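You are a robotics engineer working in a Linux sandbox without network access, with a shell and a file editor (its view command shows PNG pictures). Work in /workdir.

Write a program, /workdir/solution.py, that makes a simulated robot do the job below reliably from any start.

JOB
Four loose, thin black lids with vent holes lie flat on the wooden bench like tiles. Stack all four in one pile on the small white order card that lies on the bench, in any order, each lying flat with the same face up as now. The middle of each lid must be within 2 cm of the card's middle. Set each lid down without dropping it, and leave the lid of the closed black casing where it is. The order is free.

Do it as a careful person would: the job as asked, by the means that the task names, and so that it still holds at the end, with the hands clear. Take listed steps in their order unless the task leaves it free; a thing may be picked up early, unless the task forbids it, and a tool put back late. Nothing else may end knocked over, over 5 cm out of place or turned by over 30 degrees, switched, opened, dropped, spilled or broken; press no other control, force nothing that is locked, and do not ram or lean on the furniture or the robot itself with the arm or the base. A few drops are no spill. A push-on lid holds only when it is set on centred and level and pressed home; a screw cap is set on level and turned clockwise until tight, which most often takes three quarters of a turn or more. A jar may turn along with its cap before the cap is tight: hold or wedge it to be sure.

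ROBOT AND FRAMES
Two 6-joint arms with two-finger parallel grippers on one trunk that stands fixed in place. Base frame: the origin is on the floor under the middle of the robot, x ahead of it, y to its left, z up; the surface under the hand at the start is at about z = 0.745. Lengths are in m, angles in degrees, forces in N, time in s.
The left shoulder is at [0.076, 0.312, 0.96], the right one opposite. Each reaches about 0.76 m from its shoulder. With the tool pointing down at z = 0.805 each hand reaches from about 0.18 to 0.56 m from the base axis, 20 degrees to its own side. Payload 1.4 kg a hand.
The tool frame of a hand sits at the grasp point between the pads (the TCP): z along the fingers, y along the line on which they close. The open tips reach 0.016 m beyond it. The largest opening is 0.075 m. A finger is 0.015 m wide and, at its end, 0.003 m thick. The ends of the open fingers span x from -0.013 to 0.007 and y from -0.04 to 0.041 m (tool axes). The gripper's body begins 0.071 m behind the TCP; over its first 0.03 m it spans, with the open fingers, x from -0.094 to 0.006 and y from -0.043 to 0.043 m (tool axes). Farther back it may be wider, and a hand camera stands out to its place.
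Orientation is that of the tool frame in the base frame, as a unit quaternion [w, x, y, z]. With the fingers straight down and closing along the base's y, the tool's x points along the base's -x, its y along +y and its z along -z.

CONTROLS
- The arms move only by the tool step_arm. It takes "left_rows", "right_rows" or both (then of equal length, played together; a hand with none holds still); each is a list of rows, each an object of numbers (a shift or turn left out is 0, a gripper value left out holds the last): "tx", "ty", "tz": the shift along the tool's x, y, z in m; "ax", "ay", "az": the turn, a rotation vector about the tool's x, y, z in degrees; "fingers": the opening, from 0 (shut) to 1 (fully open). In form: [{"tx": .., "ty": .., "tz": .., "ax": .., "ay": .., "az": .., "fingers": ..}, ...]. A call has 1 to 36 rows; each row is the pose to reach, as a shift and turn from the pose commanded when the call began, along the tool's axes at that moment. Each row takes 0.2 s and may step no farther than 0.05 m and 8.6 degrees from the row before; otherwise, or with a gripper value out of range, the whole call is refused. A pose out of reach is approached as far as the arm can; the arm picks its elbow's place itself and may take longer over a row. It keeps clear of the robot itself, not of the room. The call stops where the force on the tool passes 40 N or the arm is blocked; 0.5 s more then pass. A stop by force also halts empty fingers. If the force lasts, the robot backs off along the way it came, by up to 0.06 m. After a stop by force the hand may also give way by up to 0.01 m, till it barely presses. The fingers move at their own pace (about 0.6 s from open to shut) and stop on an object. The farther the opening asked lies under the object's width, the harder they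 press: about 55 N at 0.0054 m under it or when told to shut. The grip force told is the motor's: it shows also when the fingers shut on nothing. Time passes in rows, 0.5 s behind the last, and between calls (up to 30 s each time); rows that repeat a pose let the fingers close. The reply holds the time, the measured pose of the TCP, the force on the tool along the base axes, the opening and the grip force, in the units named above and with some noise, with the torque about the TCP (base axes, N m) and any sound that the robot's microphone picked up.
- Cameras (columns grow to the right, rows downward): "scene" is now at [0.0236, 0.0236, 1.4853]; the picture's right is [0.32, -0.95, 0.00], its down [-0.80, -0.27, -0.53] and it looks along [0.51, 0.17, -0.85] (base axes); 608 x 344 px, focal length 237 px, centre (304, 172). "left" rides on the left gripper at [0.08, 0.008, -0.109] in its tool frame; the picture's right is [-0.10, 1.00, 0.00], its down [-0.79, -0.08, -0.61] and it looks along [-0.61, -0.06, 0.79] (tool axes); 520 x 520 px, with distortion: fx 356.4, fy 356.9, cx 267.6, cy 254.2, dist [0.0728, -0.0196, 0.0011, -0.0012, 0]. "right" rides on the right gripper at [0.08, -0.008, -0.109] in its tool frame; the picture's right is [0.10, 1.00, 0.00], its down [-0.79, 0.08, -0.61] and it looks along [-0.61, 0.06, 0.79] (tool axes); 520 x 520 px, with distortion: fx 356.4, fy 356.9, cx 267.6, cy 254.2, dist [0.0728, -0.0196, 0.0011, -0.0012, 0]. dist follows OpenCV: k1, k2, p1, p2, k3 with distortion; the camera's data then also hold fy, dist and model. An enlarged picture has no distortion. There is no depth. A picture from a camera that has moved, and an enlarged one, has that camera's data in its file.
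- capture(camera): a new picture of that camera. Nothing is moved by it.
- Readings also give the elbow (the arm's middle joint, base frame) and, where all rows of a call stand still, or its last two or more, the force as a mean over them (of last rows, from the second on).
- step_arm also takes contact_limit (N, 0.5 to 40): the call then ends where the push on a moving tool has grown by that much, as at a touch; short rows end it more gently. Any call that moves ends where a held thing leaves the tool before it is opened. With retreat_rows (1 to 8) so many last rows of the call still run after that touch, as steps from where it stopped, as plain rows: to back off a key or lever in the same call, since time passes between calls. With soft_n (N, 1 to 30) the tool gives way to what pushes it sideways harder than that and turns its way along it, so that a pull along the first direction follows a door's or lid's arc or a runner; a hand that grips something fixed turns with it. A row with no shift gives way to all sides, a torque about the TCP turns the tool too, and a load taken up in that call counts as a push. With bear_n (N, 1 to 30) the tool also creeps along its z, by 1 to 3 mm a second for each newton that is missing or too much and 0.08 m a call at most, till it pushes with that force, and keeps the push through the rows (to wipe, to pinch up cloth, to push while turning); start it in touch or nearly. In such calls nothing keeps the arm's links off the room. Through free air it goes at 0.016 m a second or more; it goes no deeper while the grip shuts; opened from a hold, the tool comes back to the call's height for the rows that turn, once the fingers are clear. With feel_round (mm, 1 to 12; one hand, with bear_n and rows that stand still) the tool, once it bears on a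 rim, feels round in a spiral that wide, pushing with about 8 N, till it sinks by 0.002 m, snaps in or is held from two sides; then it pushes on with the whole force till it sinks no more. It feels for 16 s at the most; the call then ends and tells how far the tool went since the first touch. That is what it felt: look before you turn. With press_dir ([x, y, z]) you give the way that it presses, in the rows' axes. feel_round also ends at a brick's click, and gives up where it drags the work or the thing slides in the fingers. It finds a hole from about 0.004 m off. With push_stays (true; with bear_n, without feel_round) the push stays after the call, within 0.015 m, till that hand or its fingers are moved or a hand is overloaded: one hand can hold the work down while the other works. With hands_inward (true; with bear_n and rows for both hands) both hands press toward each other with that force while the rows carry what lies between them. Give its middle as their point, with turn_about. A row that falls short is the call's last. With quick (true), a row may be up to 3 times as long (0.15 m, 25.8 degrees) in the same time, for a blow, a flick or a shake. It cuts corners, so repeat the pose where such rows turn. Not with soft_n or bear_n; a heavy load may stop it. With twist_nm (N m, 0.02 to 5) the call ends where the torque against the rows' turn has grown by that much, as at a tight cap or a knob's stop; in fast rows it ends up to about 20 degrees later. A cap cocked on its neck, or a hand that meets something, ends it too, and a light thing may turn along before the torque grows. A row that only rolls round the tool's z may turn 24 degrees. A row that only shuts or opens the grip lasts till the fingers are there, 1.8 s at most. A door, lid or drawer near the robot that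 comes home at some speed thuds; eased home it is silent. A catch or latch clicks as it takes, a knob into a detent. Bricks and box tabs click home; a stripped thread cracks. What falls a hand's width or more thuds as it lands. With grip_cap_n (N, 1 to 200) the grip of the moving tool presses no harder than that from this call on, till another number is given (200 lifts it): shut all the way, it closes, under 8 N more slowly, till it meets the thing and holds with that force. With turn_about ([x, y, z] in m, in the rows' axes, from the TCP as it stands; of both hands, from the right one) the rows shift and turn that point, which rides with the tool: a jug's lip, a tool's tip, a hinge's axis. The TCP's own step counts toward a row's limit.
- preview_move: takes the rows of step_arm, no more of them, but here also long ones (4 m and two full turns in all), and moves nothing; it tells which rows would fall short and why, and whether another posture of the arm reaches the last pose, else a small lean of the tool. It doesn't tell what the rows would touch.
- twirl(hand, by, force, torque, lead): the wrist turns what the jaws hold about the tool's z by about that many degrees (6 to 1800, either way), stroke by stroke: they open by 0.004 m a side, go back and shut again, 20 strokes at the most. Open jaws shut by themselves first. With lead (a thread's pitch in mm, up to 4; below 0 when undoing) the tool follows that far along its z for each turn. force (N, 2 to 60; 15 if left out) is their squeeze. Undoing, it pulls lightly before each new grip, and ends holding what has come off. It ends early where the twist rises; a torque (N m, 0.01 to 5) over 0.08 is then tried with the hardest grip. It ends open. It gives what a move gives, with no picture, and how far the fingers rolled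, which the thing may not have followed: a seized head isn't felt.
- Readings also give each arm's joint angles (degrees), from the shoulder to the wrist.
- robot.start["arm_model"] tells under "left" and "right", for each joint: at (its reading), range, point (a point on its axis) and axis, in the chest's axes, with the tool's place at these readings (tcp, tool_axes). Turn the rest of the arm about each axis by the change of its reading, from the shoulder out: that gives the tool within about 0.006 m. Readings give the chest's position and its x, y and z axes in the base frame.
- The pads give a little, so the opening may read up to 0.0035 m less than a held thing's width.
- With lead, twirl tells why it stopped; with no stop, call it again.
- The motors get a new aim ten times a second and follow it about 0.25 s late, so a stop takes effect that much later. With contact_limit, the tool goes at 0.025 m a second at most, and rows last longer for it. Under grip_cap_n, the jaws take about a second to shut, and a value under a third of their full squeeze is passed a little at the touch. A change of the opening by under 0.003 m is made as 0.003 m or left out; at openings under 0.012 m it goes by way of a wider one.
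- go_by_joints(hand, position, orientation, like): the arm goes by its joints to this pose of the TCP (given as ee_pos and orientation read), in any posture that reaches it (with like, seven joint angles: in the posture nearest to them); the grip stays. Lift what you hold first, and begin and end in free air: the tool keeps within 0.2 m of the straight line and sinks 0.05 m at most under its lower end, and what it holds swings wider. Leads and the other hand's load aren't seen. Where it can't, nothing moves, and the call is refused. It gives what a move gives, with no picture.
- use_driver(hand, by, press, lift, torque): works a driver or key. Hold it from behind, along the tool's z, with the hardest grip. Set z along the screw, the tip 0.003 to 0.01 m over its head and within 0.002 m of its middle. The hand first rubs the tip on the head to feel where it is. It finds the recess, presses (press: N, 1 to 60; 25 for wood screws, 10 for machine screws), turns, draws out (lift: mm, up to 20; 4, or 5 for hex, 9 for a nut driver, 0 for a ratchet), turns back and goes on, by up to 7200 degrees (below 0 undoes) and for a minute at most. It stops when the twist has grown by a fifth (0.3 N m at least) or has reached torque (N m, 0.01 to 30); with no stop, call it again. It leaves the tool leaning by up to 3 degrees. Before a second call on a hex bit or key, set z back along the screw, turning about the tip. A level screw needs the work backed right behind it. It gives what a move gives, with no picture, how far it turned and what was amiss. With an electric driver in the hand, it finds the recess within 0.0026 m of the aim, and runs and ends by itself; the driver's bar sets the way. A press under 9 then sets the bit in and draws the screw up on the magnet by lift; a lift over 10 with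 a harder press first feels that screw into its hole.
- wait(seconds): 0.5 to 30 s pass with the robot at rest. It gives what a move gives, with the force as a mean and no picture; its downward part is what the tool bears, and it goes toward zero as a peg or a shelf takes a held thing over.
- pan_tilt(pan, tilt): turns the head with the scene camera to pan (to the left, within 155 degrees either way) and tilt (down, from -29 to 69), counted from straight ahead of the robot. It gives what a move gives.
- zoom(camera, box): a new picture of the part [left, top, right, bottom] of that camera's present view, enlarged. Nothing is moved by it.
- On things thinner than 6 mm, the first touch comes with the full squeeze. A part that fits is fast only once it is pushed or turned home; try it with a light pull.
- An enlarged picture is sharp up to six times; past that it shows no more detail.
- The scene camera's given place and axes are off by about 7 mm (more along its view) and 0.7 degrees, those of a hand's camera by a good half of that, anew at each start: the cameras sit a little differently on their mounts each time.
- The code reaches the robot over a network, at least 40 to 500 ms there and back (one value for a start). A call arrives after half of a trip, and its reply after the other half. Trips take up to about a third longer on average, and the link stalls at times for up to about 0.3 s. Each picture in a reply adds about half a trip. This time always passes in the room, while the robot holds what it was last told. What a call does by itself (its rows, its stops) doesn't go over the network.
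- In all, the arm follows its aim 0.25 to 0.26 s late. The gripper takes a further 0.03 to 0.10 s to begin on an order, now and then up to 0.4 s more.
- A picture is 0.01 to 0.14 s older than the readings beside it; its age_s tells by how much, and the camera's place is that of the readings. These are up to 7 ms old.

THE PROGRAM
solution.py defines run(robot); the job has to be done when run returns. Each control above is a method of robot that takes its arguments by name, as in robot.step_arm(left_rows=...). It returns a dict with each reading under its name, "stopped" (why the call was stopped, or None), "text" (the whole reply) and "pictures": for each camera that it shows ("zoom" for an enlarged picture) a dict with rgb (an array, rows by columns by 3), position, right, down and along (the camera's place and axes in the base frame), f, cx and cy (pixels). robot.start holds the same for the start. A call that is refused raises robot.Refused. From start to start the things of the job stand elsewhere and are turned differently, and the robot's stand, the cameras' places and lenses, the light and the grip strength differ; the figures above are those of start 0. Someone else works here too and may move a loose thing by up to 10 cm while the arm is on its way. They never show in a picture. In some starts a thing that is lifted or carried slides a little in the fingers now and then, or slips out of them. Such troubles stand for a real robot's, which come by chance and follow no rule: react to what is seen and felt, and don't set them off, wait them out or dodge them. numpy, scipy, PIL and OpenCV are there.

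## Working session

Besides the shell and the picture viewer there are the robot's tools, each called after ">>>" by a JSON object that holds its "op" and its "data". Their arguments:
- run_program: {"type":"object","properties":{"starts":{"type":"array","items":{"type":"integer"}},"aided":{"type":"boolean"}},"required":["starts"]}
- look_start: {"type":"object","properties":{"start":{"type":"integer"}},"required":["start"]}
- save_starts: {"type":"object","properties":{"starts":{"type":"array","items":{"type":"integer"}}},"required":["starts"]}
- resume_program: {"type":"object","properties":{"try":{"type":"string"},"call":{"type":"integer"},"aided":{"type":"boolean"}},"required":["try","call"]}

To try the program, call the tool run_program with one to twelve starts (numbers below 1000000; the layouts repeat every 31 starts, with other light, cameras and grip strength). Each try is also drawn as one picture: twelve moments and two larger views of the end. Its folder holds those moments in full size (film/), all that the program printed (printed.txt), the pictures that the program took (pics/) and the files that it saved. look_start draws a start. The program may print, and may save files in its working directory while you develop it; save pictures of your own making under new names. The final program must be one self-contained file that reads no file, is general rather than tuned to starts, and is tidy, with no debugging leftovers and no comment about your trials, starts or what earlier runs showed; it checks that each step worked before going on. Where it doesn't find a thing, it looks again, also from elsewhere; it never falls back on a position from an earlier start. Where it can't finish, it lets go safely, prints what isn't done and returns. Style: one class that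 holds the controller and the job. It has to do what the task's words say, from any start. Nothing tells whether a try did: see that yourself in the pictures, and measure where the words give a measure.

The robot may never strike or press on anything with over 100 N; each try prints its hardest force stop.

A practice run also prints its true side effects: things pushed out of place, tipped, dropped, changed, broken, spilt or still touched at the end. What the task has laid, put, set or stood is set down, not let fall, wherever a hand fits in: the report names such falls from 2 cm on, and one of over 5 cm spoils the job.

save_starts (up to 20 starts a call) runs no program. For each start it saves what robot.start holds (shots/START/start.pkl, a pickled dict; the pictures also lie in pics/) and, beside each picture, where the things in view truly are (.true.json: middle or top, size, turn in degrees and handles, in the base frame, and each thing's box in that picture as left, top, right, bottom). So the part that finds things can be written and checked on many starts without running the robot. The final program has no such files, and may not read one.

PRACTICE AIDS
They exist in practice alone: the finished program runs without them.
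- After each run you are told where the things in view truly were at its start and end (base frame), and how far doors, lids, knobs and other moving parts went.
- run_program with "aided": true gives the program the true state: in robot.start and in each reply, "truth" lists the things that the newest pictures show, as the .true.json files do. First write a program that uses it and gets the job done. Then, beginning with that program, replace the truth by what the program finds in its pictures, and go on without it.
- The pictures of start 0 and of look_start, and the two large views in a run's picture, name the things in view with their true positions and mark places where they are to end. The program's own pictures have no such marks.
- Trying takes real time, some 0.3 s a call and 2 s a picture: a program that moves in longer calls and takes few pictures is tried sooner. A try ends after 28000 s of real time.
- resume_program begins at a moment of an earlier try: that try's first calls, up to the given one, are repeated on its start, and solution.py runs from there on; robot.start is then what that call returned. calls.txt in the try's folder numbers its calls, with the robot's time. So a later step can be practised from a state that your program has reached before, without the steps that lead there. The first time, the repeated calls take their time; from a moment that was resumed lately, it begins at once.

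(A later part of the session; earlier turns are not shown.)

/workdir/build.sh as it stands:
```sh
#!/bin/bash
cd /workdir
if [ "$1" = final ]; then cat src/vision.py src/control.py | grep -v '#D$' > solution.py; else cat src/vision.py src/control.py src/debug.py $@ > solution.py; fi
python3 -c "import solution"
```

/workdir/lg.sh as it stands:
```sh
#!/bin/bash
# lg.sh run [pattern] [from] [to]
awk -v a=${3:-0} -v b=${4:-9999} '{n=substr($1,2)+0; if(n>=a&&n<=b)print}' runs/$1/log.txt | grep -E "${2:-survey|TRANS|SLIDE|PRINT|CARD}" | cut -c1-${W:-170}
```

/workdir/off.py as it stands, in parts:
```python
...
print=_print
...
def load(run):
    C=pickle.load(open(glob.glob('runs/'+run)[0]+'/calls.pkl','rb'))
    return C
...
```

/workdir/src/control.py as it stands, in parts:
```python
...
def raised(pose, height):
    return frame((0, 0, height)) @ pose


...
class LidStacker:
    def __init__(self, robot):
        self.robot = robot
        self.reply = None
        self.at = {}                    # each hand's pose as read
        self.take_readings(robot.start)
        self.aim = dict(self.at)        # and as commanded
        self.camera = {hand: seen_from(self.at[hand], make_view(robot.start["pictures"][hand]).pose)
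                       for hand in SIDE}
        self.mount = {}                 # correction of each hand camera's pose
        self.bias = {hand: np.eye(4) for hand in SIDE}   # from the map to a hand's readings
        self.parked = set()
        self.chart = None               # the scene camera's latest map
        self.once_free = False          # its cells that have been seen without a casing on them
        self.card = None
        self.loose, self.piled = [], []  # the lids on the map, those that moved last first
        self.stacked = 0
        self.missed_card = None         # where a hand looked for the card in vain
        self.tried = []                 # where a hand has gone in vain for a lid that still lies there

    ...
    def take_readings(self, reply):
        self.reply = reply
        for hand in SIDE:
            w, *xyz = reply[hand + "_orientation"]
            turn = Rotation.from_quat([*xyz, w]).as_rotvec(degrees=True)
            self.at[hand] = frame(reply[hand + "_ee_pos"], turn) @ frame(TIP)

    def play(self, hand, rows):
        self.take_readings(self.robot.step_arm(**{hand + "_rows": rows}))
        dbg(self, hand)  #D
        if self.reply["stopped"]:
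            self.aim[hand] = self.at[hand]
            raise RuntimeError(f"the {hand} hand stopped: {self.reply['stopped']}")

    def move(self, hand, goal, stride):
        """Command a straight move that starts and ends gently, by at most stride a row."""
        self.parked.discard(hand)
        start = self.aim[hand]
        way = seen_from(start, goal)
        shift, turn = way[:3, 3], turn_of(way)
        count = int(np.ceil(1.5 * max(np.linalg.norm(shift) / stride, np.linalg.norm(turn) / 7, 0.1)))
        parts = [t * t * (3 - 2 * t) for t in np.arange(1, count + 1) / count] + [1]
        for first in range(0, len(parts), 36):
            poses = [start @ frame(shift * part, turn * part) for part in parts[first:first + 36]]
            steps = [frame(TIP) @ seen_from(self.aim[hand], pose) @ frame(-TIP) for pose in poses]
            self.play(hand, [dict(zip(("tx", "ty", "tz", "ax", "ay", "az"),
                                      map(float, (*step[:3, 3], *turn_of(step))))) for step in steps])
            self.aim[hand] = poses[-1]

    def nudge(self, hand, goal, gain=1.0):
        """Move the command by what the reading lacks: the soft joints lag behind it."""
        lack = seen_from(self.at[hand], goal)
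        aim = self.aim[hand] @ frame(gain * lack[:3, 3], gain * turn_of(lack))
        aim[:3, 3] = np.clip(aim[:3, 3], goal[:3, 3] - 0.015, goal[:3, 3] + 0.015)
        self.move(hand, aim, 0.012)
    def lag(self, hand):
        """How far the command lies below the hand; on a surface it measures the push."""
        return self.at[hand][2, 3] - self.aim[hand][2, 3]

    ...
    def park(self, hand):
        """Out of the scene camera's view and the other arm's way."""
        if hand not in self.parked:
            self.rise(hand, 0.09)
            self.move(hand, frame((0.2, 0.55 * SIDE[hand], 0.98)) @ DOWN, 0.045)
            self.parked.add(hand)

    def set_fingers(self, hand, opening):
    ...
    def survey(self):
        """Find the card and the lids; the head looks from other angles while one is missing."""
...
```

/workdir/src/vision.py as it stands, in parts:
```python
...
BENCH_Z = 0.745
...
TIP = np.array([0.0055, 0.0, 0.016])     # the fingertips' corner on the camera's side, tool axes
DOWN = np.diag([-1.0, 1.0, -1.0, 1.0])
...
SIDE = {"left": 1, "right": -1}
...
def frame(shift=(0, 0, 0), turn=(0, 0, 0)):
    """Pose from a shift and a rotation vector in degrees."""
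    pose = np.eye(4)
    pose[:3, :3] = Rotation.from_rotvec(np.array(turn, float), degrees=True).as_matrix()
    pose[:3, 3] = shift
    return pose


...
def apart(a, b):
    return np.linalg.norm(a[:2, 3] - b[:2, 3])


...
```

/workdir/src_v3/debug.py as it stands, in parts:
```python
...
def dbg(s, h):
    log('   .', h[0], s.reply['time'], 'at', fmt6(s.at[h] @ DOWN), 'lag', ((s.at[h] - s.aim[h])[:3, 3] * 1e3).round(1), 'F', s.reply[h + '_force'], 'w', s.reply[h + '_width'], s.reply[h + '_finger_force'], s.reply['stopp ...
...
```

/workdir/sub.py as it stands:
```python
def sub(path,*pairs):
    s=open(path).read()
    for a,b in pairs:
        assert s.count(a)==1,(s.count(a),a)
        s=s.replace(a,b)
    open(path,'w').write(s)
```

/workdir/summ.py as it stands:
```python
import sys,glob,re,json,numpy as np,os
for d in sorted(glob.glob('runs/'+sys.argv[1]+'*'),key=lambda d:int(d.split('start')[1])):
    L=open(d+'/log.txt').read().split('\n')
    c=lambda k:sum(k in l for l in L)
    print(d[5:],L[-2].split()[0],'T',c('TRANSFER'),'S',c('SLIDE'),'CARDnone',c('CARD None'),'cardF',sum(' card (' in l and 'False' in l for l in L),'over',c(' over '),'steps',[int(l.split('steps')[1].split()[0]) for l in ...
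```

```bash
cd /workdir && ./lg.sh 016_start107 'mount|TRANS|SLIDE|PRINT|CONTACT' | tr -d "'"; echo; n=$(grep -n 'force on the tool passed' runs/016_start110/log.txt | head -1 | cut -d: -f1); sed -n "$((n-9)),$((n+4))p" runs/016_start110/log.txt | cut -c1-150
```

```text
[4] PRINT TEST late 0 (-9 -59 0)
[6] mount left [0.45 0.35 0.75] (3.0 -3.3 11.0 | 0.1 0.1 -0.1)
[8] TRANSFER left (478 39 -6) (456 -79 -12)
[25] CONTACT left lean 20 steps 5 (-0.1 2.5 -0.2 | 0.2 0.0 -0.1)
[31] PRINT Trouble: the card is not where the scene camera saw it.
[51] mount right [ 0.49 -0.35  0.75] (2.0 1.4 12.1 | -0.0 0.1 -0.1)
[53] TRANSFER right (386 -199 -6) (456 -79 -12)
[72] CONTACT right lean 2 steps 5 (-1.1 0.1 0.1 | -0.0 0.6 -0.1)
[93] TRANSFER left (486 70 -5) (456 -79 -12)
[133] CONTACT left lean 20 steps 15 (6.2 2.8 0.4 | -0.7 -1.5 0.0)
[159] SLIDE left (459 -59 -14) (513 37 -14)
[184] TRANSFER left (509 41 -14) (456 -79 -13)
[224] CONTACT left lean 20 steps 15 (6.6 5.3 1.7 | -1.9 -2.1 -0.0)
[224] PRINT Trouble: a fingertip has not come down beside the lid.
[230] TRANSFER left (510 41 -14) (456 -79 -13)
[270] CONTACT left lean 20 steps 15 (4.9 5.3 2.7 | -0.6 -2.0 -0.1)
[270] PRINT Trouble: a fingertip has not come down beside the lid.
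[276] TRANSFER left (513 40 -14) (456 -79 -13)
[314] CONTACT left lean 20 steps 15 (-0.1 4.4 2.9 | -0.3 -0.7 -0.1)
[314] PRINT Trouble: a fingertip has not come down beside the lid.
[320] TRANSFER left (492 167 -6) (456 -79 -13)
[359] CONTACT left lean 20 steps 15 (0.8 5.8 0.0 | -4.2 -1.0 -0.2)
[360] PRINT Trouble: the fingers missed a lid.
[367] TRANSFER left (495 165 -7) (456 -79 -13)
[406] CONTACT left lean 20 steps 15 (2.4 4.8 -2.6 | -8.2 -1.3 -0.2)
[407] PRINT Trouble: the fingers missed a lid.
[414] TRANSFER left (498 165 -8) (456 -79 -13)
[452] CONTACT left lean 20 steps 15 (1.0 4.5 2.8 | -0.3 -0.8 -0.1)
[452] PRINT Trouble: a fingertip has not come down beside the lid.
[458] TRANSFER right (377 -436 -6) (456 -79 -13)
[474] CONTACT right lean 2 steps 4 (1.0 0.2 -0.0 | -0.1 0.1 0.0)
[494] SLIDE left (515 39 -14) (496 44 -14)
[513] PRINT Not done: only 2 of the four lids are known to be stacked on the card.

[113]    . l 160.4 at (364.5 57.8 767.9 | -0.2 -5.3 5.0) lag [-2.2 -0.  -7. ] F [3.5, -1.7, -2.1] w 0.0664 42.4  
[114] card (0.3 -0.1 0.0 | 0.0 0.0 -0.0) [0.44 0.   0.18 0.33] True
[114] over (0.9 -0.6 13.7 | 0.1 0.3 0.0)
[115]    . l 162.6 at (368.0 54.6 764.3 | -1.0 -6.2 5.0) lag [ 2.4 -0.3 -8. ] F [0.5, 0.3, 1.3] w 0.0664 41.6  
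[116]    . l 164.4 at (367.9 54.5 754.6 | -1.0 -6.2 5.0) lag [ 2.3 -0.4 -5.7] F [0.5, -1.0, 1.8] w 0.0664 42.6  
[117]    . l 165.6 at (367.8 54.4 754.1 | -1.0 -6.2 5.0) lag [ 2.2 -0.5  3.8] F [-0.3, -0.5, 2.6] w 0.0664 42.1  
[118]    . l 166.8 at (367.7 54.2 753.1 | -1.0 -6.2 5.0) lag [ 2.1 -0.7  5.8] F [0.1, 0.9, 5.4] w 0.0664 42.1  
[119]    . l 168.0 at (367.7 54.2 752.8 | -1.0 -6.2 5.0) lag [ 2.1 -0.7  8.5] F [-1.7, 1.5, 5.6] w 0.0664 41.7  
[120]    . l 169.3 at (368.0 54.4 753.5 | -1.1 -6.2 5.0) lag [ 2.4 -0.6 12.2] F [1.3, -0.8, 1.6] w 0.0664 42.2  
[121]    . l 170.3 at (368.4 54.6 754.4 | -1.1 -6.3 5.0) lag [0.7 0.4 4.6] F [2.5, -2.4, -1.4] w 0.075 0.0 stopped in row 1 (left hand): the force on 
[121] PRINT Trouble: the left hand stopped: stopped in row 1 (left hand): the force on the tool passed its limit at 40 N (the readings are from after 
[122]    . l 172.1 at (365.4 57.1 785.4 | -0.6 -5.6 5.0) lag [-3.   2.6 31. ] F [1.0, -0.2, -2.3] w 0.07 0.0  
[123]    . l 173.5 at (364.9 57.3 786.8 | -0.5 -5.4 5.0) lag [-3.6  2.7 -6.7] F [1.1, -0.2, -0.8] w 0.075 0.1  
[124]    . l 175.3 at (362.0 59.9 837.0 | 0.1 -4.7 5.0) lag [-6.4  5.3 43.6] F [0.4, 0.6, -2.3] w 0.075 0.1  
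```

```bash
cd /workdir && W=150 ./lg.sh 016_start107 '.' 321 345 | grep -v '^\S* spot' ; python3 - <<'E'
exec(open('off.py').read())
C=load('016_start110')
print(C[121][1]);print(C[121][2]['text'][:900])
print(C[120][2]['text'][:200])
E
```

```text
[321]    . l 352.7 at (433.9 195.8 807.4 | -1.3 -21.1 -6.2) lag [ 17.7 259.2  -1.5] F [2.1, -1.5, -1.8] w 0.0745 0.1  
[323]    . l 355.6 at (501.5 177.9 779.6 | -1.6 -22.7 -6.1) lag [ 64.9   2.3 -32.3] F [-4.4, 0.8, 0.7] w 0.0745 0.1  
[324] refit (-1.6 -0.0 -1.7 | 0.2 0.0 0.1) [0.   1.   0.98 0.9 ] hand (0.2 5.0 33.7 | -1.2 -21.3 -0.0)
[325]    . l 356.9 at (499.0 178.9 766.7 | -0.8 -21.7 -6.0) lag [-3.2 20.1 -9.4] F [-4.5, 0.8, 0.7] w 0.0745 0.1  
[326] refit (-0.6 -1.9 -0.1 | 0.0 0.1 -0.2) [0.   1.   1.   0.97] hand (-2.0 7.2 21.2 | -0.4 -20.2 0.2)
[327]    . l 357.9 at (497.9 178.7 764.3 | -0.1 -21.5 -6.2) lag [-1.9 19.8  1.9] F [-3.3, 1.9, 1.6] w 0.0745 0.1  
[328] refit (-0.9 -0.6 0.2 | 0.1 -0.2 -0.1) [0.45 1.   0.93 0.97] hand (-2.4 7.9 18.4 | 0.0 -19.8 0.1)
[329]    . l 359.0 at (498.8 177.9 764.3 | -0.2 -21.7 -6.3) lag [ 0.4 20.8  3.5] F [0.3, 0.0, 3.0] w 0.0745 0.0  
[330] refit (0.2 -0.4 0.3 | -0.1 -0.0 0.0) [0.32 1.   0.98 0.97] hand (-1.7 7.0 18.5 | 0.0 -19.9 0.0)
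[331]    . l 360.0 at (497.2 178.1 762.4 | -0.2 -21.6 -6.3) lag [-0.1 21.5  3.3] F [0.3, 0.8, 1.2] w 0.0745 0.1  
[332] refit (-0.2 -0.0 -0.2 | -0.0 0.0 -0.0) [0.71 1.   0.95 0.97] hand (-3.3 7.0 16.7 | 0.0 -19.9 0.0)
[333]    . l 361.1 at (496.4 178.1 759.6 | -0.2 -21.8 -6.3) lag [ 0.6 21.9  2.1] F [-0.9, 0.0, 0.9] w 0.0745 0.0  
[334] refit (0.1 -0.2 0.2 | -0.0 0.0 0.0) [1.   1.   0.85 0.97] hand (-4.2 7.2 13.8 | 0.0 -20.1 -0.0)
[335]    . l 362.1 at (496.6 177.1 759.6 | -0.3 -21.9 -6.3) lag [ 1.2 20.9  3.7] F [-0.7, 1.0, 1.2] w 0.0745 0.1  
[336] refit (0.1 0.2 -0.1 | -0.1 -0.0 -0.0) [0.94 1.   0.9  0.97] hand (-3.6 6.2 13.9 | 0.1 -20.3 -0.1)
[337]    . l 363.2 at (497.6 177.2 758.6 | -0.3 -22.1 -6.3) lag [ 1.9 21.1  4.3] F [1.2, 0.1, 1.4] w 0.0745 0.0  
[338] refit (-0.2 0.0 0.0 | 0.0 0.0 0.0) [0.84 1.   0.88 0.97] hand (-2.6 6.0 13.1 | 0.0 -20.5 -0.1)
[339]    . l 364.2 at (495.8 177.4 756.6 | -0.2 -21.7 -6.0) lag [ 0.2 21.2  3.8] F [-2.1, 1.4, 1.6] w 0.0745 0.0  
[340] refit (0.1 -0.0 -0.0 | 0.1 0.0 -0.0) [1.   1.   0.8  0.95] hand (-4.5 6.3 10.9 | 0.2 -20.0 0.3)
[341]    . l 365.4 at (495.2 177.2 753.6 | -0.3 -21.5 -6.2) lag [ 0.4 20.9  2.4] F [-4.4, 1.8, 2.1] w 0.0745 0.1  
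[342] refit (-0.1 -0.3 -0.1 | -0.0 0.0 -0.0) [1.   1.   0.76 0.97] hand (-5.2 6.2 7.9 | 0.1 -19.8 0.1)
[343]    . l 366.4 at (496.3 177.6 754.6 | -0.3 -21.6 -6.2) lag [ 0.9 21.3  4.6] F [-4.3, 0.9, 1.1] w 0.0745 0.1  
[344] refit (-0.0 0.8 0.0 | -0.0 0.0 0.1) [1.   1.   0.78 0.95] hand (-4.2 6.0 9.0 | 0.1 -19.8 0.1)
[345]    . l 367.5 at (496.3 177.6 754.6 | -0.3 -21.6 -6.2) lag [-0.2 21.6  3.5] F [-4.8, 1.8, 1.5] w 0.0745 0.1  
{'left_rows': [{'fingers': 1.0}, {'fingers': 1.0}, {'fingers': 1.0}]}
time: 170.3
left_ee_pos: [0.3721, 0.0553, 0.7709]
left_orientation: [0.055, -0.044, 0.997, -0.01]
left_force: [2.5, -2.4, -1.4]
left_mean force: [2.18, -0.81, 4.76]
left_wrist_torque: [0.0, -0.03, -0.04]
left_width: 0.075
left_finger_force: 0.0
left_joint angles: [35.3, 42.0, 0.0, 95.8, 36.4, 93.0, 40.2]
left_elbow: [0.2211, 0.186, 1.1559]
right_ee_pos: [0.2048, -0.5483, 0.9967]
right_orientation: [-0.001, 0.0, 1.0, -0.005]
right_force: [1.3, 0.9, 0.1]
right_mean force: [-1.45, 4.1, -1.79]
right_wrist_torque: [-0.01, 0.0, 0.01]
right_width: 0.075
right_finger_force: 0.1
right_joint angles: [-52.5, 8.3, 0.0, 91.9, 79.4, 90.5, -52.5]
right_elbow: [0.0949, -0.346, 1.2211]
left joints allow a turn about the tool's z of: [160.0, -70.0]
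chest position: [0.0001, -0.0001, 0.9601]
chest axes: [[1.0, 0.0, 0.0], [0.0, 1.0, 0.0], [0.0, 0.0, 1.0]]
head pan, tilt: [0.0, 58.1]
stops so far: 1, the hard
time: 169.3
left_ee_pos: [0.3717, 0.0551, 0.77]
left_orientation: [0.054, -0.044, 0.997, -0.01]
left_force: [1.3, -0.8, 1.6]
left_wrist_torque: [0.14, 0.1, 0.01]
left_width: 0.0664
left_finger_force: 
```

```bash
cd /workdir && W=150 ./lg.sh 016_start107 '    \.' 20 36; python3 - <<'E'
exec(open('off.py').read())
C=load('016_start107')
keys=set(C[20][2])
for i in range(26,40):
    t=C[i][2]['text']
    ex=[l for l in t.split('\n') if not l.startswith(('time','left_','right_','chest','head'))]
    print(i,C[i][0],set(C[i][2])-keys,C[i][2]['stopped'],[e[:260] for e in ex if 'allow' not in e])
E
```

```text
[21]    . l 28.3 at (482.1 42.5 749.5 | -1.2 -21.9 -6.2) lag [ 0.9 -1.2  4.4] F [-0.1, 0.1, 1.8] w 0.0749 0.1  
[23]    . l 29.3 at (481.6 42.4 748.7 | -1.2 -21.9 -6.3) lag [ 1.7 -0.9  6.6] F [-2.3, 1.8, 2.8] w 0.0749 0.1  
[24]    . l 30.3 at (481.5 42.4 748.5 | -1.2 -21.9 -6.3) lag [ 1.6 -0.9  9.4] F [-1.4, 0.5, 4.6] w 0.0749 0.2  
[26]    . l 31.7 at (481.8 42.5 748.5 | -1.2 -21.9 -6.2) lag [ 1.9 -0.8 12.4] F [-3.3, 3.0, 5.3] w 0.0661 56.9  
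[28]    . l 33.6 at (476.8 46.5 765.0 | -0.3 -20.5 -6.3) lag [-3.1  3.2 28.8] F [-0.4, -0.3, -3.0] w 0.0661 56.5  
[29]    . l 36.7 at (452.1 -116.2 774.0 | -2.7 -21.5 -11.2) lag [ -29.2 -159.1   -2.1] F [2.0, -0.9, -2.1] w 0.0661 56.6  
[31]    . l 40.4 at (481.4 62.6 767.4 | -0.5 -21.1 -5.1) lag [ 30.9 201.   -7.2] F [3.9, -2.4, -1.4] w 0.0661 55.6  
[32]    . l 41.6 at (483.9 61.5 767.1 | -0.8 -21.7 -5.0) lag [-1.1 19.7 -7. ] F [3.0, -1.5, -0.1] w 0.0661 56.5  
[33]    . l 42.7 at (485.0 61.5 765.6 | -0.8 -22.0 -5.0) lag [ 0.  19.7 -3.3] F [-1.3, 0.2, 0.8] w 0.0661 55.5  
[34]    . l 43.9 at (486.5 60.3 765.0 | -1.2 -22.5 -4.8) lag [ 1.6 18.5  1.1] F [0.2, -1.1, 1.0] w 0.0661 56.4  
[35]    . l 44.8 at (487.2 60.2 764.5 | -1.2 -22.6 -4.8) lag [ 2.2 18.4  4.1] F [-0.9, -0.1, 1.4] w 0.0661 56.3  
[36]    . l 45.8 at (486.9 60.1 760.4 | -1.2 -22.6 -4.8) lag [ 1.9 18.3  3. ] F [0.6, -1.3, 1.2] w 0.0661 56.1  
26 step_arm {'time', 'left_finger_force', 'right_joint angles', 'right_wrist_torque', 'right_elbow', 'chest position', 'head pan, tilt', 'left_wrist_torque', 'left_ee_pos', 'right_orientation', 'left_mean force', 'left_width', 'right_width', 'right_mean force', 'left_orientation', 'left_elbow', 'left_force', 'left_joint angles', 'chest axes', 'right_ee_pos', "left joints allow a turn about the tool's z of", 'right_force', 'right_finger_force'} None []
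27 capture set() None ['taken']
28 step_arm {'time', 'left_finger_force', 'right_joint angles', 'right_wrist_torque', 'right_elbow', 'chest position', 'head pan, tilt', 'left_wrist_torque', 'left_ee_pos', 'right_orientation', 'left_width', 'right_width', 'left_orientation', 'left_elbow', 'left_force', 'left_joint angles', 'chest axes', 'right_ee_pos', "left joints allow a turn about the tool's z of", 'right_force', 'right_finger_force'} None []
29 step_arm {'time', 'left_finger_force', 'right_joint angles', 'right_wrist_torque', 'right_elbow', 'chest position', 'head pan, tilt', 'left hand out of reach, approached as far as the arm can', 'left_wrist_torque', 'left_ee_pos', 'right_orientation', 'left_width', 'right_width', 'left_orientation', 'left_elbow', 'left_force', 'left_joint angles', 'chest axes', 'right_ee_pos', "left joints allow a turn about the tool's z of", 'right_force', 'right_finger_force'} None ["left hand out of reach, approached as far as the arm can: row 12 (row 12: the arm can't take that pose from this posture; short by 0.009 m and 0.0 degrees)"]
30 capture set() None ['taken']
31 step_arm {'time', 'left_finger_force', 'right_joint angles', 'right_wrist_torque', 'right_elbow', 'chest position', 'head pan, tilt', 'left_wrist_torque', 'left_ee_pos', 'right_orientation', 'left_width', 'right_width', 'left_orientation', 'left_elbow', 'left_force', 'left_joint angles', 'chest axes', 'right_ee_pos', "left joints allow a turn about the tool's z of", 'right_force', 'right_finger_force'} None []
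32 step_arm {'time', 'left_finger_force', 'right_joint angles', 'right_wrist_torque', 'right_elbow', 'chest position', 'head pan, tilt', 'left_wrist_torque', 'left_ee_pos', 'right_orientation', 'left_width', 'right_width', 'left_orientation', 'left_elbow', 'left_force', 'left_joint angles', 'chest axes', 'right_ee_pos', "left joints allow a turn about the tool's z of", 'right_force', 'right_finger_force'} None []
33 step_arm {'time', 'left_finger_force', 'right_joint angles', 'right_wrist_torque', 'right_elbow', 'chest position', 'head pan, tilt', 'left_wrist_torque', 'left_ee_pos', 'right_orientation', 'left_width', 'right_width', 'left_orientation', 'left_elbow', 'left_force', 'left_joint angles', 'chest axes', 'right_ee_pos', "left joints allow a turn about the tool's z of", 'right_force', 'right_finger_force'} None []
34 step_arm {'time', 'left_finger_force', 'right_joint angles', 'right_wrist_torque', 'right_elbow', 'chest position', 'head pan, tilt', 'left_wrist_torque', 'left_ee_pos', 'right_orientation', 'left_width', 'right_width', 'left_orientation', 'left_elbow', 'left_force', 'left_joint angles', 'chest axes', 'right_ee_pos', "left joints allow a turn about the tool's z of", 'right_force', 'right_finger_force'} None []
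35 step_arm {'time', 'left_finger_force', 'right_joint angles', 'right_wrist_torque', 'right_elbow', 'chest position', 'head pan, tilt', 'left_wrist_torque', 'left_ee_pos', 'right_orientation', 'left_width', 'right_width', 'left_orientation', 'left_elbow', 'left_force', 'left_joint angles', 'chest axes', 'right_ee_pos', "left joints allow a turn about the tool's z of", 'right_force', 'right_finger_force'} None []
36 step_arm {'time', 'left_finger_force', 'right_joint angles', 'right_wrist_torque', 'right_elbow', 'chest position', 'head pan, tilt', 'left_wrist_torque', 'left_ee_pos', 'right_orientation', 'left_width', 'right_width', 'left_orientation', 'left_elbow', 'left_force', 'left_joint angles', 'chest axes', 'right_ee_pos', "left joints allow a turn about the tool's z of", 'right_force', 'right_finger_force'} None []
37 step_arm {'time', 'left_finger_force', 'right_joint angles', 'right_wrist_torque', 'right_elbow', 'chest position', 'head pan, tilt', 'left_wrist_torque', 'left_ee_pos', 'right_orientation', 'left_width', 'right_width', 'left_orientation', 'left_elbow', 'left_force', 'left_joint angles', 'chest axes', 'right_ee_pos', "left joints allow a turn about the tool's z of", 'right_force', 'right_finger_force'} None []
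38 step_arm {'time', 'left_finger_force', 'right_joint angles', 'right_wrist_torque', 'right_elbow', 'chest position', 'head pan, tilt', 'left_wrist_torque', 'left_ee_pos', 'right_orientation', 'left_width', 'right_width', 'left_orientation', 'left_elbow', 'left_force', 'left_joint angles', 'chest axes', 'right_ee_pos', "left joints allow a turn about the tool's z of", 'right_force', 'right_finger_force'} None []
39 step_arm {'time', 'left_finger_force', 'right_joint angles', 'right_wrist_torque', 'right_elbow', 'chest position', 'head pan, tilt', 'left_wrist_torque', 'left_ee_pos', 'right_orientation', 'left_width', 'right_width', 'left_orientation', 'left_elbow', 'left_force', 'left_joint angles', 'chest axes', 'right_ee_pos', "left joints allow a turn about the tool's z of", 'right_force', 'right_finger_force'} None []
```

```bash
cd /workdir && cat > t15.py <<'E'
import pickle,glob,sys,collections,re
K=collections.Counter()
for f in sorted(glob.glob('runs/'+sys.argv[1]+'*/calls.pkl')):
    C=pickle.load(open(f,'rb'))
    for i,c in enumerate(C):
        for l in c[2]['text'].split('\n'):
            if not l.startswith(('time','left_','right_','chest','head','taken','stops so','left joints allow','right joints allow')):
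                K[re.sub(r'[-\d.]+','#',l)[:90]]+=1
                if 'reach' in l: print(f[5:-10],i,l[:5],l[58:75],l[-35:])
for k,n in K.most_common(): print(n,k)
E
python3 t15.py 01 | tail -40
```

```text
013_start68 184 left  row 2 (row 2: joi ; short by 0.005 m and 0.0 degrees)
013_start68 188 left  row 2 (row 2: joi ; short by 0.019 m and 4.0 degrees)
013_start68 192 left  row 5 (row 5: joi ; short by 0.023 m and 3.0 degrees)
013_start68 195 left  row 11 (row 11: j ; short by 0.004 m and 4.0 degrees)
013_start68 196 left  row 2 (row 2: joi ; short by 0.004 m and 5.0 degrees)
013_start68 198 left  row 7 (row 7: joi ; short by 0.003 m and 0.0 degrees)
013_start68 199 left  row 2 (row 2: joi ; short by 0.009 m and 0.0 degrees)
013_start68 200 left  row 2 (row 2: joi ; short by 0.006 m and 0.0 degrees)
013_start68 201 left  row 3 (row 3: joi ; short by 0.007 m and 0.0 degrees)
013_start68 202 left  row 3 (row 3: joi ; short by 0.006 m and 0.0 degrees)
013_start68 203 left  row 3 (row 3: joi ; short by 0.006 m and 0.0 degrees)
013_start68 204 left  row 3 (row 3: joi ; short by 0.005 m and 0.0 degrees)
013_start68 205 left  row 3 (row 3: joi ; short by 0.006 m and 0.0 degrees)
013_start68 206 left  row 4 (row 4: joi ; short by 0.006 m and 0.0 degrees)
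013_start68 207 left  row 3 (row 3: joi ; short by 0.006 m and 0.0 degrees)
013_start68 208 left  row 3 (row 3: joi ; short by 0.006 m and 0.0 degrees)
013_start68 209 left  row 3 (row 3: joi ; short by 0.006 m and 0.0 degrees)
013_start68 210 left  row 3 (row 3: joi ; short by 0.007 m and 0.0 degrees)
013_start68 211 left  row 3 (row 3: joi ; short by 0.005 m and 0.0 degrees)
013_start68 212 left  row 3 (row 3: joi ; short by 0.006 m and 0.0 degrees)
013_start68 213 left  row 3 (row 3: joi ; short by 0.006 m and 0.0 degrees)
013_start68 214 left  row 3 (row 3: joi ; short by 0.007 m and 0.0 degrees)
013_start68 215 left  row 3 (row 3: joi ; short by 0.006 m and 0.0 degrees)
013_start68 216 left  row 2 (row 2: joi ; short by 0.003 m and 0.0 degrees)
013_start68 217 left  row 2 (row 2: joi ; short by 0.003 m and 0.0 degrees)
013_start68 218 left  row 2 (row 2: joi ; short by 0.003 m and 0.0 degrees)
013_start68 219 left  row 2 (row 2: joi ; short by 0.003 m and 0.0 degrees)
013_start68 220 left  row 2 (row 2: joi ; short by 0.004 m and 0.0 degrees)
013_start68 221 left  row 2 (row 2: joi ; short by 0.004 m and 0.0 degrees)
013_start68 222 left  row 2 (row 2: joi ; short by 0.004 m and 0.0 degrees)
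013_start68 223 left  row 2 (row 2: the ; short by 0.004 m and 0.0 degrees)
013_start68 226 left  row 4 (row 4: joi ; short by 0.005 m and 3.0 degrees)
015_start97 201 right  row 5 (row 5: th ; short by 0.005 m and 0.0 degrees)
016_start107 29 left  row 12 (row 12: t ; short by 0.009 m and 0.0 degrees)
461 # times; it has an f, cx and cy of its own
35 left hand out of reach, approached as far as the arm can: row # (row #: joint # at its end
3 left hand out of reach, approached as far as the arm can: row # (row #: the arm can't take
2 stopped in row # (left hand): the force on the tool passed its limit at # N (the readings 
1 right hand out of reach, approached as far as the arm can: row # (row #: joint # at its en
1 right hand out of reach, approached as far as the arm can: row # (row #: the arm can't tak
```

```bash
cd /workdir && python3 - <<'E'
from sub import sub
sub('src/control.py',
('''            self.aim[hand] = poses[-1]
''','''            self.aim[hand] = poses[-1]
            if "out of reach" in self.reply["text"]:        # the robot has cut the command short
                self.aim[hand] = raised(self.at[hand], -np.clip(self.lag(hand), -0.008, 0.012))
                self.aim_lost.add(hand)
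                if apart(self.at[hand], poses[-1]) > 0.015:
                    raise RuntimeError(f"the {hand} hand does not reach that far")
'''),
('''            self.move(hand, frame((0.2, 0.55 * SIDE[hand], 0.98)) @ DOWN, 0.045)
            self.parked.add(hand)
''','''            position = [0.205, 0.55 * SIDE[hand], 0.996]
            self.move(hand, frame(position) @ DOWN @ frame(TIP), 0.045)
            if hand in self.aim_lost:
                self.take_readings(self.robot.go_by_joints(
                    hand=hand, position=position, orientation=[0, 0, 1, 0], like=self.reply[hand + "_joint angles"]))
                dbg(self, hand)  #D
                self.aim[hand] = frame(position) @ DOWN @ frame(TIP)
                self.aim_lost.discard(hand)
            self.parked.add(hand)
'''),
('''        self.camera = {hand''','''        self.aim_lost = set()           # hands whose command is known only roughly
        self.camera = {hand'''),
)
E
cat > src/exp2.py <<'E'

def _exp(self):
    self.survey()
    for hand in SIDE:
        self.parked.discard(hand);self.aim_lost.add(hand);self.park(hand)
        for _ in range(2):
            self.move(hand,frame((.4,.3*SIDE[hand],.9))@DOWN,.045)
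            if _==0:
                try: self.move(hand,frame((.46,-.12*SIDE[hand],.9))@DOWN,.045)
                except RuntimeError as e: print(e)
            self.park(hand)
LidStacker.run=_exp
E
bash build.sh src/exp2.py
```

```text
(no output)
```

>>> {"op": "run_program", "data": {"starts": [107]}}

```text
start 107: the program ran to its end; ended at 49 s after 20 calls; force stops 0; side effects: none; picture: runs/017_start107/film.png
truly, at the start (base frame, m): vented lid middle [0.497, 0.176, 0.747], turned -96.0 degrees; job card middle [0.463, -0.068, 0.745], turned -125.0 degrees; vented lid middle [0.483, 0.049, 0.747], turned -96.0 degrees; vented lid middle [0.394, -0.187, 0.747], turned -96.0 degrees; vented lid middle [0.385, -0.42, 0.747], turned -96.0 degrees; small casing middle [0.707, 0.077, 0.768], turned -92.0 degrees; small casing middle [0.707, -0.024, 0.768], turned -105.0 degrees; rough large casing middle [0.673, -0.392, 0.785], turned 87.0 degrees
truly, at the end (base frame, m): vented lid middle [0.497, 0.176, 0.747], turned -96.0 degrees; job card middle [0.463, -0.068, 0.745], turned -125.0 degrees; vented lid middle [0.483, 0.049, 0.747], turned -96.0 degrees; vented lid middle [0.394, -0.187, 0.747], turned -96.0 degrees; vented lid middle [0.385, -0.42, 0.747], turned -96.0 degrees
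truly, parts that move: parts scale tare button slides from 0 (shut) to 2 (open) mm: -0 at the start, -0 to -0 on the way, -0 at the end; top tool cabinet drawer slides from 0 (shut) to 335 (open) mm: 0 at the start, 0 to 0 on the way, 0 at the end
the left hand does not reach that far
the right hand does not reach that far
```

```bash
cd /workdir && W=110 ./lg.sh 017_start107 '.'; grep joints runs/017_start107/calls.txt | cut -c1-100
```

```text
[1]    . l 4.4 at (197.9 549.5 979.4 | 0.3 0.3 0.0) lag [-125.9  500.9   88. ] F [-2.4, -3.9, -4.3] w 0.0749 0
[2]    . r 7.5 at (197.8 -549.1 980.1 | -0.3 0.1 -0.2) lag [-116.3 -317.1   49.1] F [-1.7, 2.8, -2.5] w 0.0749
[4]    card? [1. 1. 1. 1.] True
[4] survey 0 (456 -79 54) ['(377 -436 -6)', '(492 167 -6)', '(386 -199 -6)', '(478 39 -6)']
[5]    . l 11.8 at (197.9 549.6 979.4 | 0.3 0.3 0.0) lag [-1.6 -0.4 -0.6] F [-0.5, -3.1, -2.1] w 0.0749 0.0  
[6]    . l 12.6 at (197.8 549.6 980.7 | 0.3 0.3 0.0) lag [-1.7 -0.4  0.7] F [-1.9, -3.1, -0.5] w 0.0749 0.0  
[7]    . l 15.7 at (398.5 299.6 902.6 | -0.6 -0.2 -0.1) lag [ 199.  -250.4  -77.4] F [-5.0, 0.2, -1.5] w 0.074
[8]    . l 18.1 at (437.9 52.8 900.2 | -1.1 -0.9 -0.2) lag [  37.9 -247.2    0.2] F [-8.9, 5.7, -2.2] w 0.0749
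[8] PRINT the left hand does not reach that far
[9]    . l 22.6 at (192.0 549.9 991.9 | 1.4 1.0 0.3) lag [-245.8  497.1   91.9] F [-0.4, -3.0, -0.4] w 0.0749 
[10]    . l 23.4 at (199.6 550.6 983.8 | 0.6 -0.2 0.1) lag [0.1 0.6 3.8] F [-0.9, -2.2, 0.1] w 0.0749 0.0  
[11]    . l 26.6 at (399.5 300.3 900.3 | -0.7 -0.5 0.1) lag [ 200.  -249.7  -79.7] F [-6.0, 1.0, -0.9] w 0.074
[12]    . l 29.7 at (198.3 549.8 979.7 | 0.5 0.2 0.2) lag [-201.7  249.8   79.7] F [-1.2, -4.3, -1.1] w 0.0749
[13]    . r 30.6 at (197.9 -549.1 980.1 | -0.3 0.1 -0.2) lag [-1.6  0.9  0.1] F [0.0, 3.1, -1.7] w 0.0749 0.1 
[14]    . r 31.4 at (198.6 -549.6 980.2 | -0.3 0.1 -0.1) lag [-0.9  0.4  0.2] F [-1.7, 2.7, -1.6] w 0.0749 0.1
[15]    . r 34.6 at (400.5 -300.5 900.6 | 0.3 -0.5 -0.1) lag [201.  249.5 -79.4] F [-4.8, -0.6, -2.1] w 0.0749
[16]    . r 36.9 at (446.9 -46.4 896.8 | 2.3 -3.1 0.1) lag [ 46.9 253.6  -3.2] F [-10.0, -5.8, -5.1] w 0.0749 
[16] PRINT the right hand does not reach that far
[17]    . r 41.5 at (192.1 -553.3 1010.3 | -2.1 2.4 -0.1) lag [-254.7 -506.9  110.3] F [-1.6, 2.1, -2.7] w 0.0
[18]    . r 42.3 at (200.1 -550.3 982.2 | -0.2 0.1 0.0) lag [ 0.6 -0.3  2.2] F [0.9, -2.5, 2.7] w 0.0749 0.2  
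[19]    . r 45.5 at (398.9 -300.2 900.8 | 0.5 -0.3 -0.1) lag [199.4 249.8 -79.2] F [-4.5, -0.2, -1.6] w 0.0749
[20]    . r 48.6 at (199.4 -548.6 981.1 | -0.3 0.1 -0.2) lag [-200.6 -248.6   81.1] F [-2.3, 3.0, -2.3] w 0.07
6 12.6 s go_by_joints
10 23.4 s go_by_joints
14 31.4 s go_by_joints
18 42.3 s go_by_joints
```

```bash
cd /workdir && python3 - <<'E'
from sub import sub
sub('src/control.py',
('''                self.aim[hand] = raised(self.at[hand], -np.clip(self.lag(hand), -0.008, 0.012))
                self.aim_lost.add(hand)
                if apart(self.at[hand], poses[-1]) > 0.015:
''','''                short = (self.at[hand] - poses[-1])[:3, 3] * (1, 1, 0)
                self.aim[hand] = frame(short) @ poses[-1]
                self.aim_lost.add(hand)
                if np.linalg.norm(short) > 0.015:
'''),
('''            self.aim[hand] = self.at[hand]
            raise''','''            self.aim[hand] = self.at[hand]
            self.aim_lost.add(hand)
            raise'''),
('''            if hand in self.aim_lost:
                self.take_readings(self.robot.go_by_joints(
                    hand=hand, position=position, orientation=[0, 0, 1, 0], like=self.reply[hand + "_joint angles"]))
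                dbg(self, hand)  #D
                self.aim[hand] = frame(position) @ DOWN @ frame(TIP)
                self.aim_lost.discard(hand)
''','''            if hand in self.aim_lost:       # an absolute move makes the command known again
                self.aim_lost.discard(hand)
                self.take_readings(self.robot.go_by_joints(hand=hand, position=position, orientation=[0, 0, 1, 0],
                                                           like=self.reply[hand + "_joint angles"]))
                dbg(self, hand)  #D
'''))
E
cat > src/far.py <<'E'

MAX_ROUNDS=14
_ll=least_lean
def least_lean(hand,*places):
    if any(p[0,3]>0.52 for p in places) and sys._getframe(1).f_code.co_name not in ('take',):
        return np.inf if not all(p[0,3]<0.55 or p[2,3]>BENCH_Z+.002 for p in places) else max(_ll(hand,*places),26)
    return _ll(hand,*places)
import sys
E
bash build.sh src/far.py
```

```text
(no output)
```

>>> {"op": "run_program", "data": {"starts": [127,133,134,136,140,128]}}

```text
start 127: the program ran to its end; ended at 297 s after 182 calls; force stops 0; side effects: none; picture: runs/018_start127/film.png
truly, at the start (base frame, m): vented lid middle [0.641, 0.207, 0.747], turned -97.0 degrees; job card middle [0.444, 0.002, 0.745], turned 45.0 degrees; vented lid middle [0.545, 0.145, 0.747], turned -97.0 degrees; vented lid middle [0.464, -0.21, 0.747], turned -97.0 degrees; vented lid middle [0.418, -0.334, 0.747], turned -97.0 degrees; parts scale tare button middle [0.716, 0.568, 0.764], slid to -0.0 (shut 0.0, open 0.002)
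truly, at the end (base frame, m): vented lid middle [0.442, 0.0, 0.754], turned -91.0 degrees; job card middle [0.444, 0.002, 0.745], turned 45.0 degrees; vented lid middle [0.445, -0.002, 0.747], turned -92.0 degrees; vented lid middle [0.443, 0.005, 0.75], turned -92.0 degrees; vented lid middle [0.443, 0.002, 0.757], turned -92.0 degrees
truly, parts that move: parts scale tare button slides from 0 (shut) to 2 (open) mm: -0 at the start, -0 to -0 on the way, -0 at the end; top tool cabinet drawer slides from 0 (shut) to 335 (open) mm: 0 at the start, 0 to 0 on the way, 0 at the end; press power switch turns from -12 (shut) to 12 (open) degrees: -12 at the start, -12 to -12 on the way, -12 at the end
All four lids are stacked on the card.

start 133: the program ran to its end; ended at 230 s after 181 calls; force stops 0; side effects: none; picture: runs/018_start133/film.png
truly, at the start (base frame, m): vented lid middle [0.572, 0.247, 0.747], turned -90.0 degrees; job card middle [0.447, 0.014, 0.745], turned -18.0 degrees; vented lid middle [0.427, 0.132, 0.747], turned -90.0 degrees; vented lid middle [0.437, -0.171, 0.747], turned -90.0 degrees; vented lid middle [0.498, -0.353, 0.747], turned -90.0 degrees; prepared casing middle [0.731, 0.468, 0.768], turned -2.0 degrees; rough large casing middle [0.751, -0.308, 0.785], turned 93.0 degrees
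truly, at the end (base frame, m): vented lid middle [0.452, 0.007, 0.754], turned -72.0 degrees; job card middle [0.447, 0.014, 0.745], turned -18.0 degrees; vented lid middle [0.446, 0.014, 0.747], turned -72.0 degrees; vented lid middle [0.448, 0.018, 0.75], turned -72.0 degrees; vented lid middle [0.447, 0.015, 0.757], turned -72.0 degrees
truly, parts that move: top tool cabinet drawer slides from 0 (shut) to 335 (open) mm: 0 at the start, 0 to 0 on the way, 0 at the end; parts scale tare button slides from 0 (shut) to 2 (open) mm: -0 at the start, -0 to -0 on the way, -0 at the end; press power switch turns from -12 (shut) to 12 (open) degrees: -12 at the start, -12 to -12 on the way, -12 at the end
All four lids are stacked on the card.

start 134: the program ran to its end; ended at 268 s after 170 calls; force stops 0; side effects: none; picture: runs/018_start134/film.png
truly, at the start (base frame, m): vented lid middle [0.582, 0.211, 0.747], turned -91.0 degrees; job card middle [0.435, 0.022, 0.745], turned 170.0 degrees; vented lid middle [0.511, 0.109, 0.747], turned -91.0 degrees; vented lid middle [0.431, -0.187, 0.747], turned -91.0 degrees; vented lid middle [0.456, -0.35, 0.747], turned -91.0 degrees; rough large casing middle [0.728, -0.326, 0.785], turned 92.0 degrees; prepared casing middle [0.723, 0.449, 0.768], turned -3.0 degrees
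truly, at the end (base frame, m): vented lid middle [0.436, 0.019, 0.754], turned -134.0 degrees; job card middle [0.435, 0.022, 0.745], turned 170.0 degrees; vented lid middle [0.439, 0.019, 0.747], turned -135.0 degrees; vented lid middle [0.436, 0.026, 0.75], turned -134.0 degrees; vented lid middle [0.433, 0.023, 0.757], turned -134.0 degrees
truly, parts that move: parts scale tare button slides from 0 (shut) to 2 (open) mm: -0 at the start, -0 to -0 on the way, -0 at the end; top tool cabinet drawer slides from 0 (shut) to 335 (open) mm: 0 at the start, 0 to 0 on the way, 0 at the end; press power switch turns from -12 (shut) to 12 (open) degrees: -12 at the start, -12 to -12 on the way, -12 at the end
All four lids are stacked on the card.

start 136: the program ran to its end; ended at 336 s after 187 calls; force stops 0; side effects: none; picture: runs/018_start136/film.png
truly, at the start (base frame, m): vented lid middle [0.532, 0.323, 0.747], turned -90.0 degrees; job card middle [0.411, 0.022, 0.745], turned -5.0 degrees; vented lid middle [0.547, 0.106, 0.747], turned -90.0 degrees; vented lid middle [0.403, -0.166, 0.747], turned -90.0 degrees; vented lid middle [0.501, -0.411, 0.747], turned -90.0 degrees
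truly, at the end (base frame, m): vented lid middle [0.412, 0.02, 0.754], turned -128.0 degrees; job card middle [0.411, 0.022, 0.745], turned -4.0 degrees; vented lid middle [0.413, 0.017, 0.747], turned -127.0 degrees; vented lid middle [0.408, 0.021, 0.75], turned -126.0 degrees; vented lid middle [0.408, 0.024, 0.757], turned -127.0 degrees
truly, parts that move: parts scale tare button slides from 0 (shut) to 2 (open) mm: -0 at the start, -0 to -0 on the way, -0 at the end; top tool cabinet drawer slides from 0 (shut) to 335 (open) mm: 0 at the start, 0 to 0 on the way, 0 at the end; press power switch turns from -12 (shut) to 12 (open) degrees: -12 at the start, -12 to -12 on the way, -12 at the end; first brass insert of the right prepared casing slides from 0 (shut) to 5 (open) mm: 0 at the start, 0 to 0 on the way, 0 at the end; second tool cabinet drawer slides from 0 (shut) to 335 (open) mm: 0 at the start, 0 to 0 on the way, 0 at the end
All four lids are stacked on the card.

start 140: the program ran to its end; ended at 296 s after 183 calls; force stops 0; side effects: none; picture: runs/018_start140/film.png
truly, at the start (base frame, m): vented lid middle [0.58, 0.319, 0.747], turned -85.0 degrees; job card middle [0.516, 0.08, 0.745], turned 5.0 degrees; vented lid middle [0.483, 0.166, 0.747], turned -85.0 degrees; vented lid middle [0.476, -0.141, 0.747], turned -85.0 degrees; vented lid middle [0.481, -0.277, 0.747], turned -85.0 degrees; prepared casing middle [0.681, 0.532, 0.768], turned 3.0 degrees
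truly, at the end (base frame, m): vented lid middle [0.517, 0.079, 0.754], turned -50.0 degrees; job card middle [0.516, 0.08, 0.745], turned 5.0 degrees; vented lid middle [0.516, 0.079, 0.747], turned -51.0 degrees; vented lid middle [0.518, 0.085, 0.75], turned -51.0 degrees; vented lid middle [0.52, 0.083, 0.757], turned -50.0 degrees
truly, parts that move: top tool cabinet drawer slides from 0 (shut) to 335 (open) mm: 0 at the start, 0 to 0 on the way, 0 at the end; parts scale tare button slides from 0 (shut) to 2 (open) mm: -0 at the start, -0 to -0 on the way, -0 at the end; press power switch turns from -12 (shut) to 12 (open) degrees: -12 at the start, -12 to -12 on the way, -12 at the end
All four lids are stacked on the card.

start 128: the program ran to its end; ended at 304 s after 202 calls; force stops 0; side effects: none; picture: runs/018_start128/film.png
truly, at the start (base frame, m): vented lid middle [0.528, 0.18, 0.747], turned -96.0 degrees; job card middle [0.497, -0.063, 0.745], turned 147.0 degrees; vented lid middle [0.557, 0.04, 0.747], turned -96.0 degrees; vented lid middle [0.392, -0.229, 0.747], turned -96.0 degrees; vented lid middle [0.385, -0.328, 0.747], turned -96.0 degrees; parts scale tare button middle [0.661, 0.555, 0.764], slid to -0.0 (shut 0.0, open 0.002); prepared casing middle [0.733, 0.362, 0.768], turned -8.0 degrees; rough large casing middle [0.671, -0.412, 0.785], turned 87.0 degrees; parts scale middle [0.752, 0.601, 0.754], turned -96.0 degrees; top tool cabinet drawer middle [0.55, 0.435, 0.525], slid to 0.0 (shut 0.0, open 0.335)
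truly, at the end (base frame, m): vented lid middle [0.497, -0.062, 0.754], turned -89.0 degrees; job card middle [0.497, -0.063, 0.745], turned 147.0 degrees; vented lid middle [0.499, -0.065, 0.747], turned -91.0 degrees; vented lid middle [0.496, -0.058, 0.75], turned -89.0 degrees; vented lid middle [0.497, -0.062, 0.757], turned -88.0 degrees
truly, parts that move: parts scale tare button slides from 0 (shut) to 2 (open) mm: -0 at the start, -0 to -0 on the way, -0 at the end; top tool cabinet drawer slides from 0 (shut) to 335 (open) mm: 0 at the start, 0 to 0 on the way, 0 at the end; press power switch turns from -12 (shut) to 12 (open) degrees: -12 at the start, -12 to -12 on the way, -12 at the end
All four lids are stacked on the card.
```

```bash
cd /workdir && python3 summ.py 018 | cut -c1-170; for s in 127 133 134 136 140 128; do echo == $s; ./lg.sh 018_start$s 'survey|SLIDE' | grep -A1 SLIDE | tr -d "'"; done
```

```text
018_start127 [182] T 4 S 1 CARDnone 0 cardF 0 over 11 steps [5, 5, 4, 5] lean [12, 4, 4, 6] []
018_start128 [202] T 4 S 1 CARDnone 0 cardF 0 over 12 steps [14, 5, 4, 5] lean [28, 8, 28, 8] []
018_start133 [181] T 4 S 1 CARDnone 0 cardF 0 over 10 steps [4, 4, 5, 4] lean [2, 6, 2, 6] []
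018_start134 [170] T 4 S 1 CARDnone 0 cardF 0 over 9 steps [4, 4, 4, 4] lean [4, 2, 2, 2] []
018_start136 [187] T 4 S 1 CARDnone 0 cardF 0 over 13 steps [4, 4, 6, 4] lean [2, 2, 2, 2] []
018_start140 [183] T 4 S 1 CARDnone 0 cardF 0 over 12 steps [4, 6, 4, 5] lean [12, 32, 10, 32] []
== 127
[84] SLIDE left (646 208 -7) (507 224 -7)
[108] survey 0 (446 -0 45) [(420 -340 -7), (505 226 -7), (447 -4 -1)]
== 133
[83] SLIDE left (568 247 0) (518 247 0)
[103] survey 0 (443 13 -18) [(444 15 18), (513 249 0), (495 -354 0)]
== 134
[81] SLIDE left (582 219 -1) (517 219 -1)
[100] survey 0 (434 29 -10) [(516 223 -1), (454 -341 -1), (435 30 -44)]
== 136
[4] SLIDE left (556 111 -1) (513 137 -1)
[28] survey 0 (419 28 -5) [(508 -403 -0), (540 327 -0), (506 138 -1), (411 -158 -1)]
== 140
[86] SLIDE left (594 314 5) (514 307 5)
[107] survey 0 (527 74 4) [(512 307 5), (490 -285 5), (533 78 39)]
== 128
[4] SLIDE left (563 34 -6) (516 52 -6)
[26] survey 0 (502 -68 -34) [(388 -335 -6), (395 -236 -6), (535 176 -6), (508 57 -6)]
```

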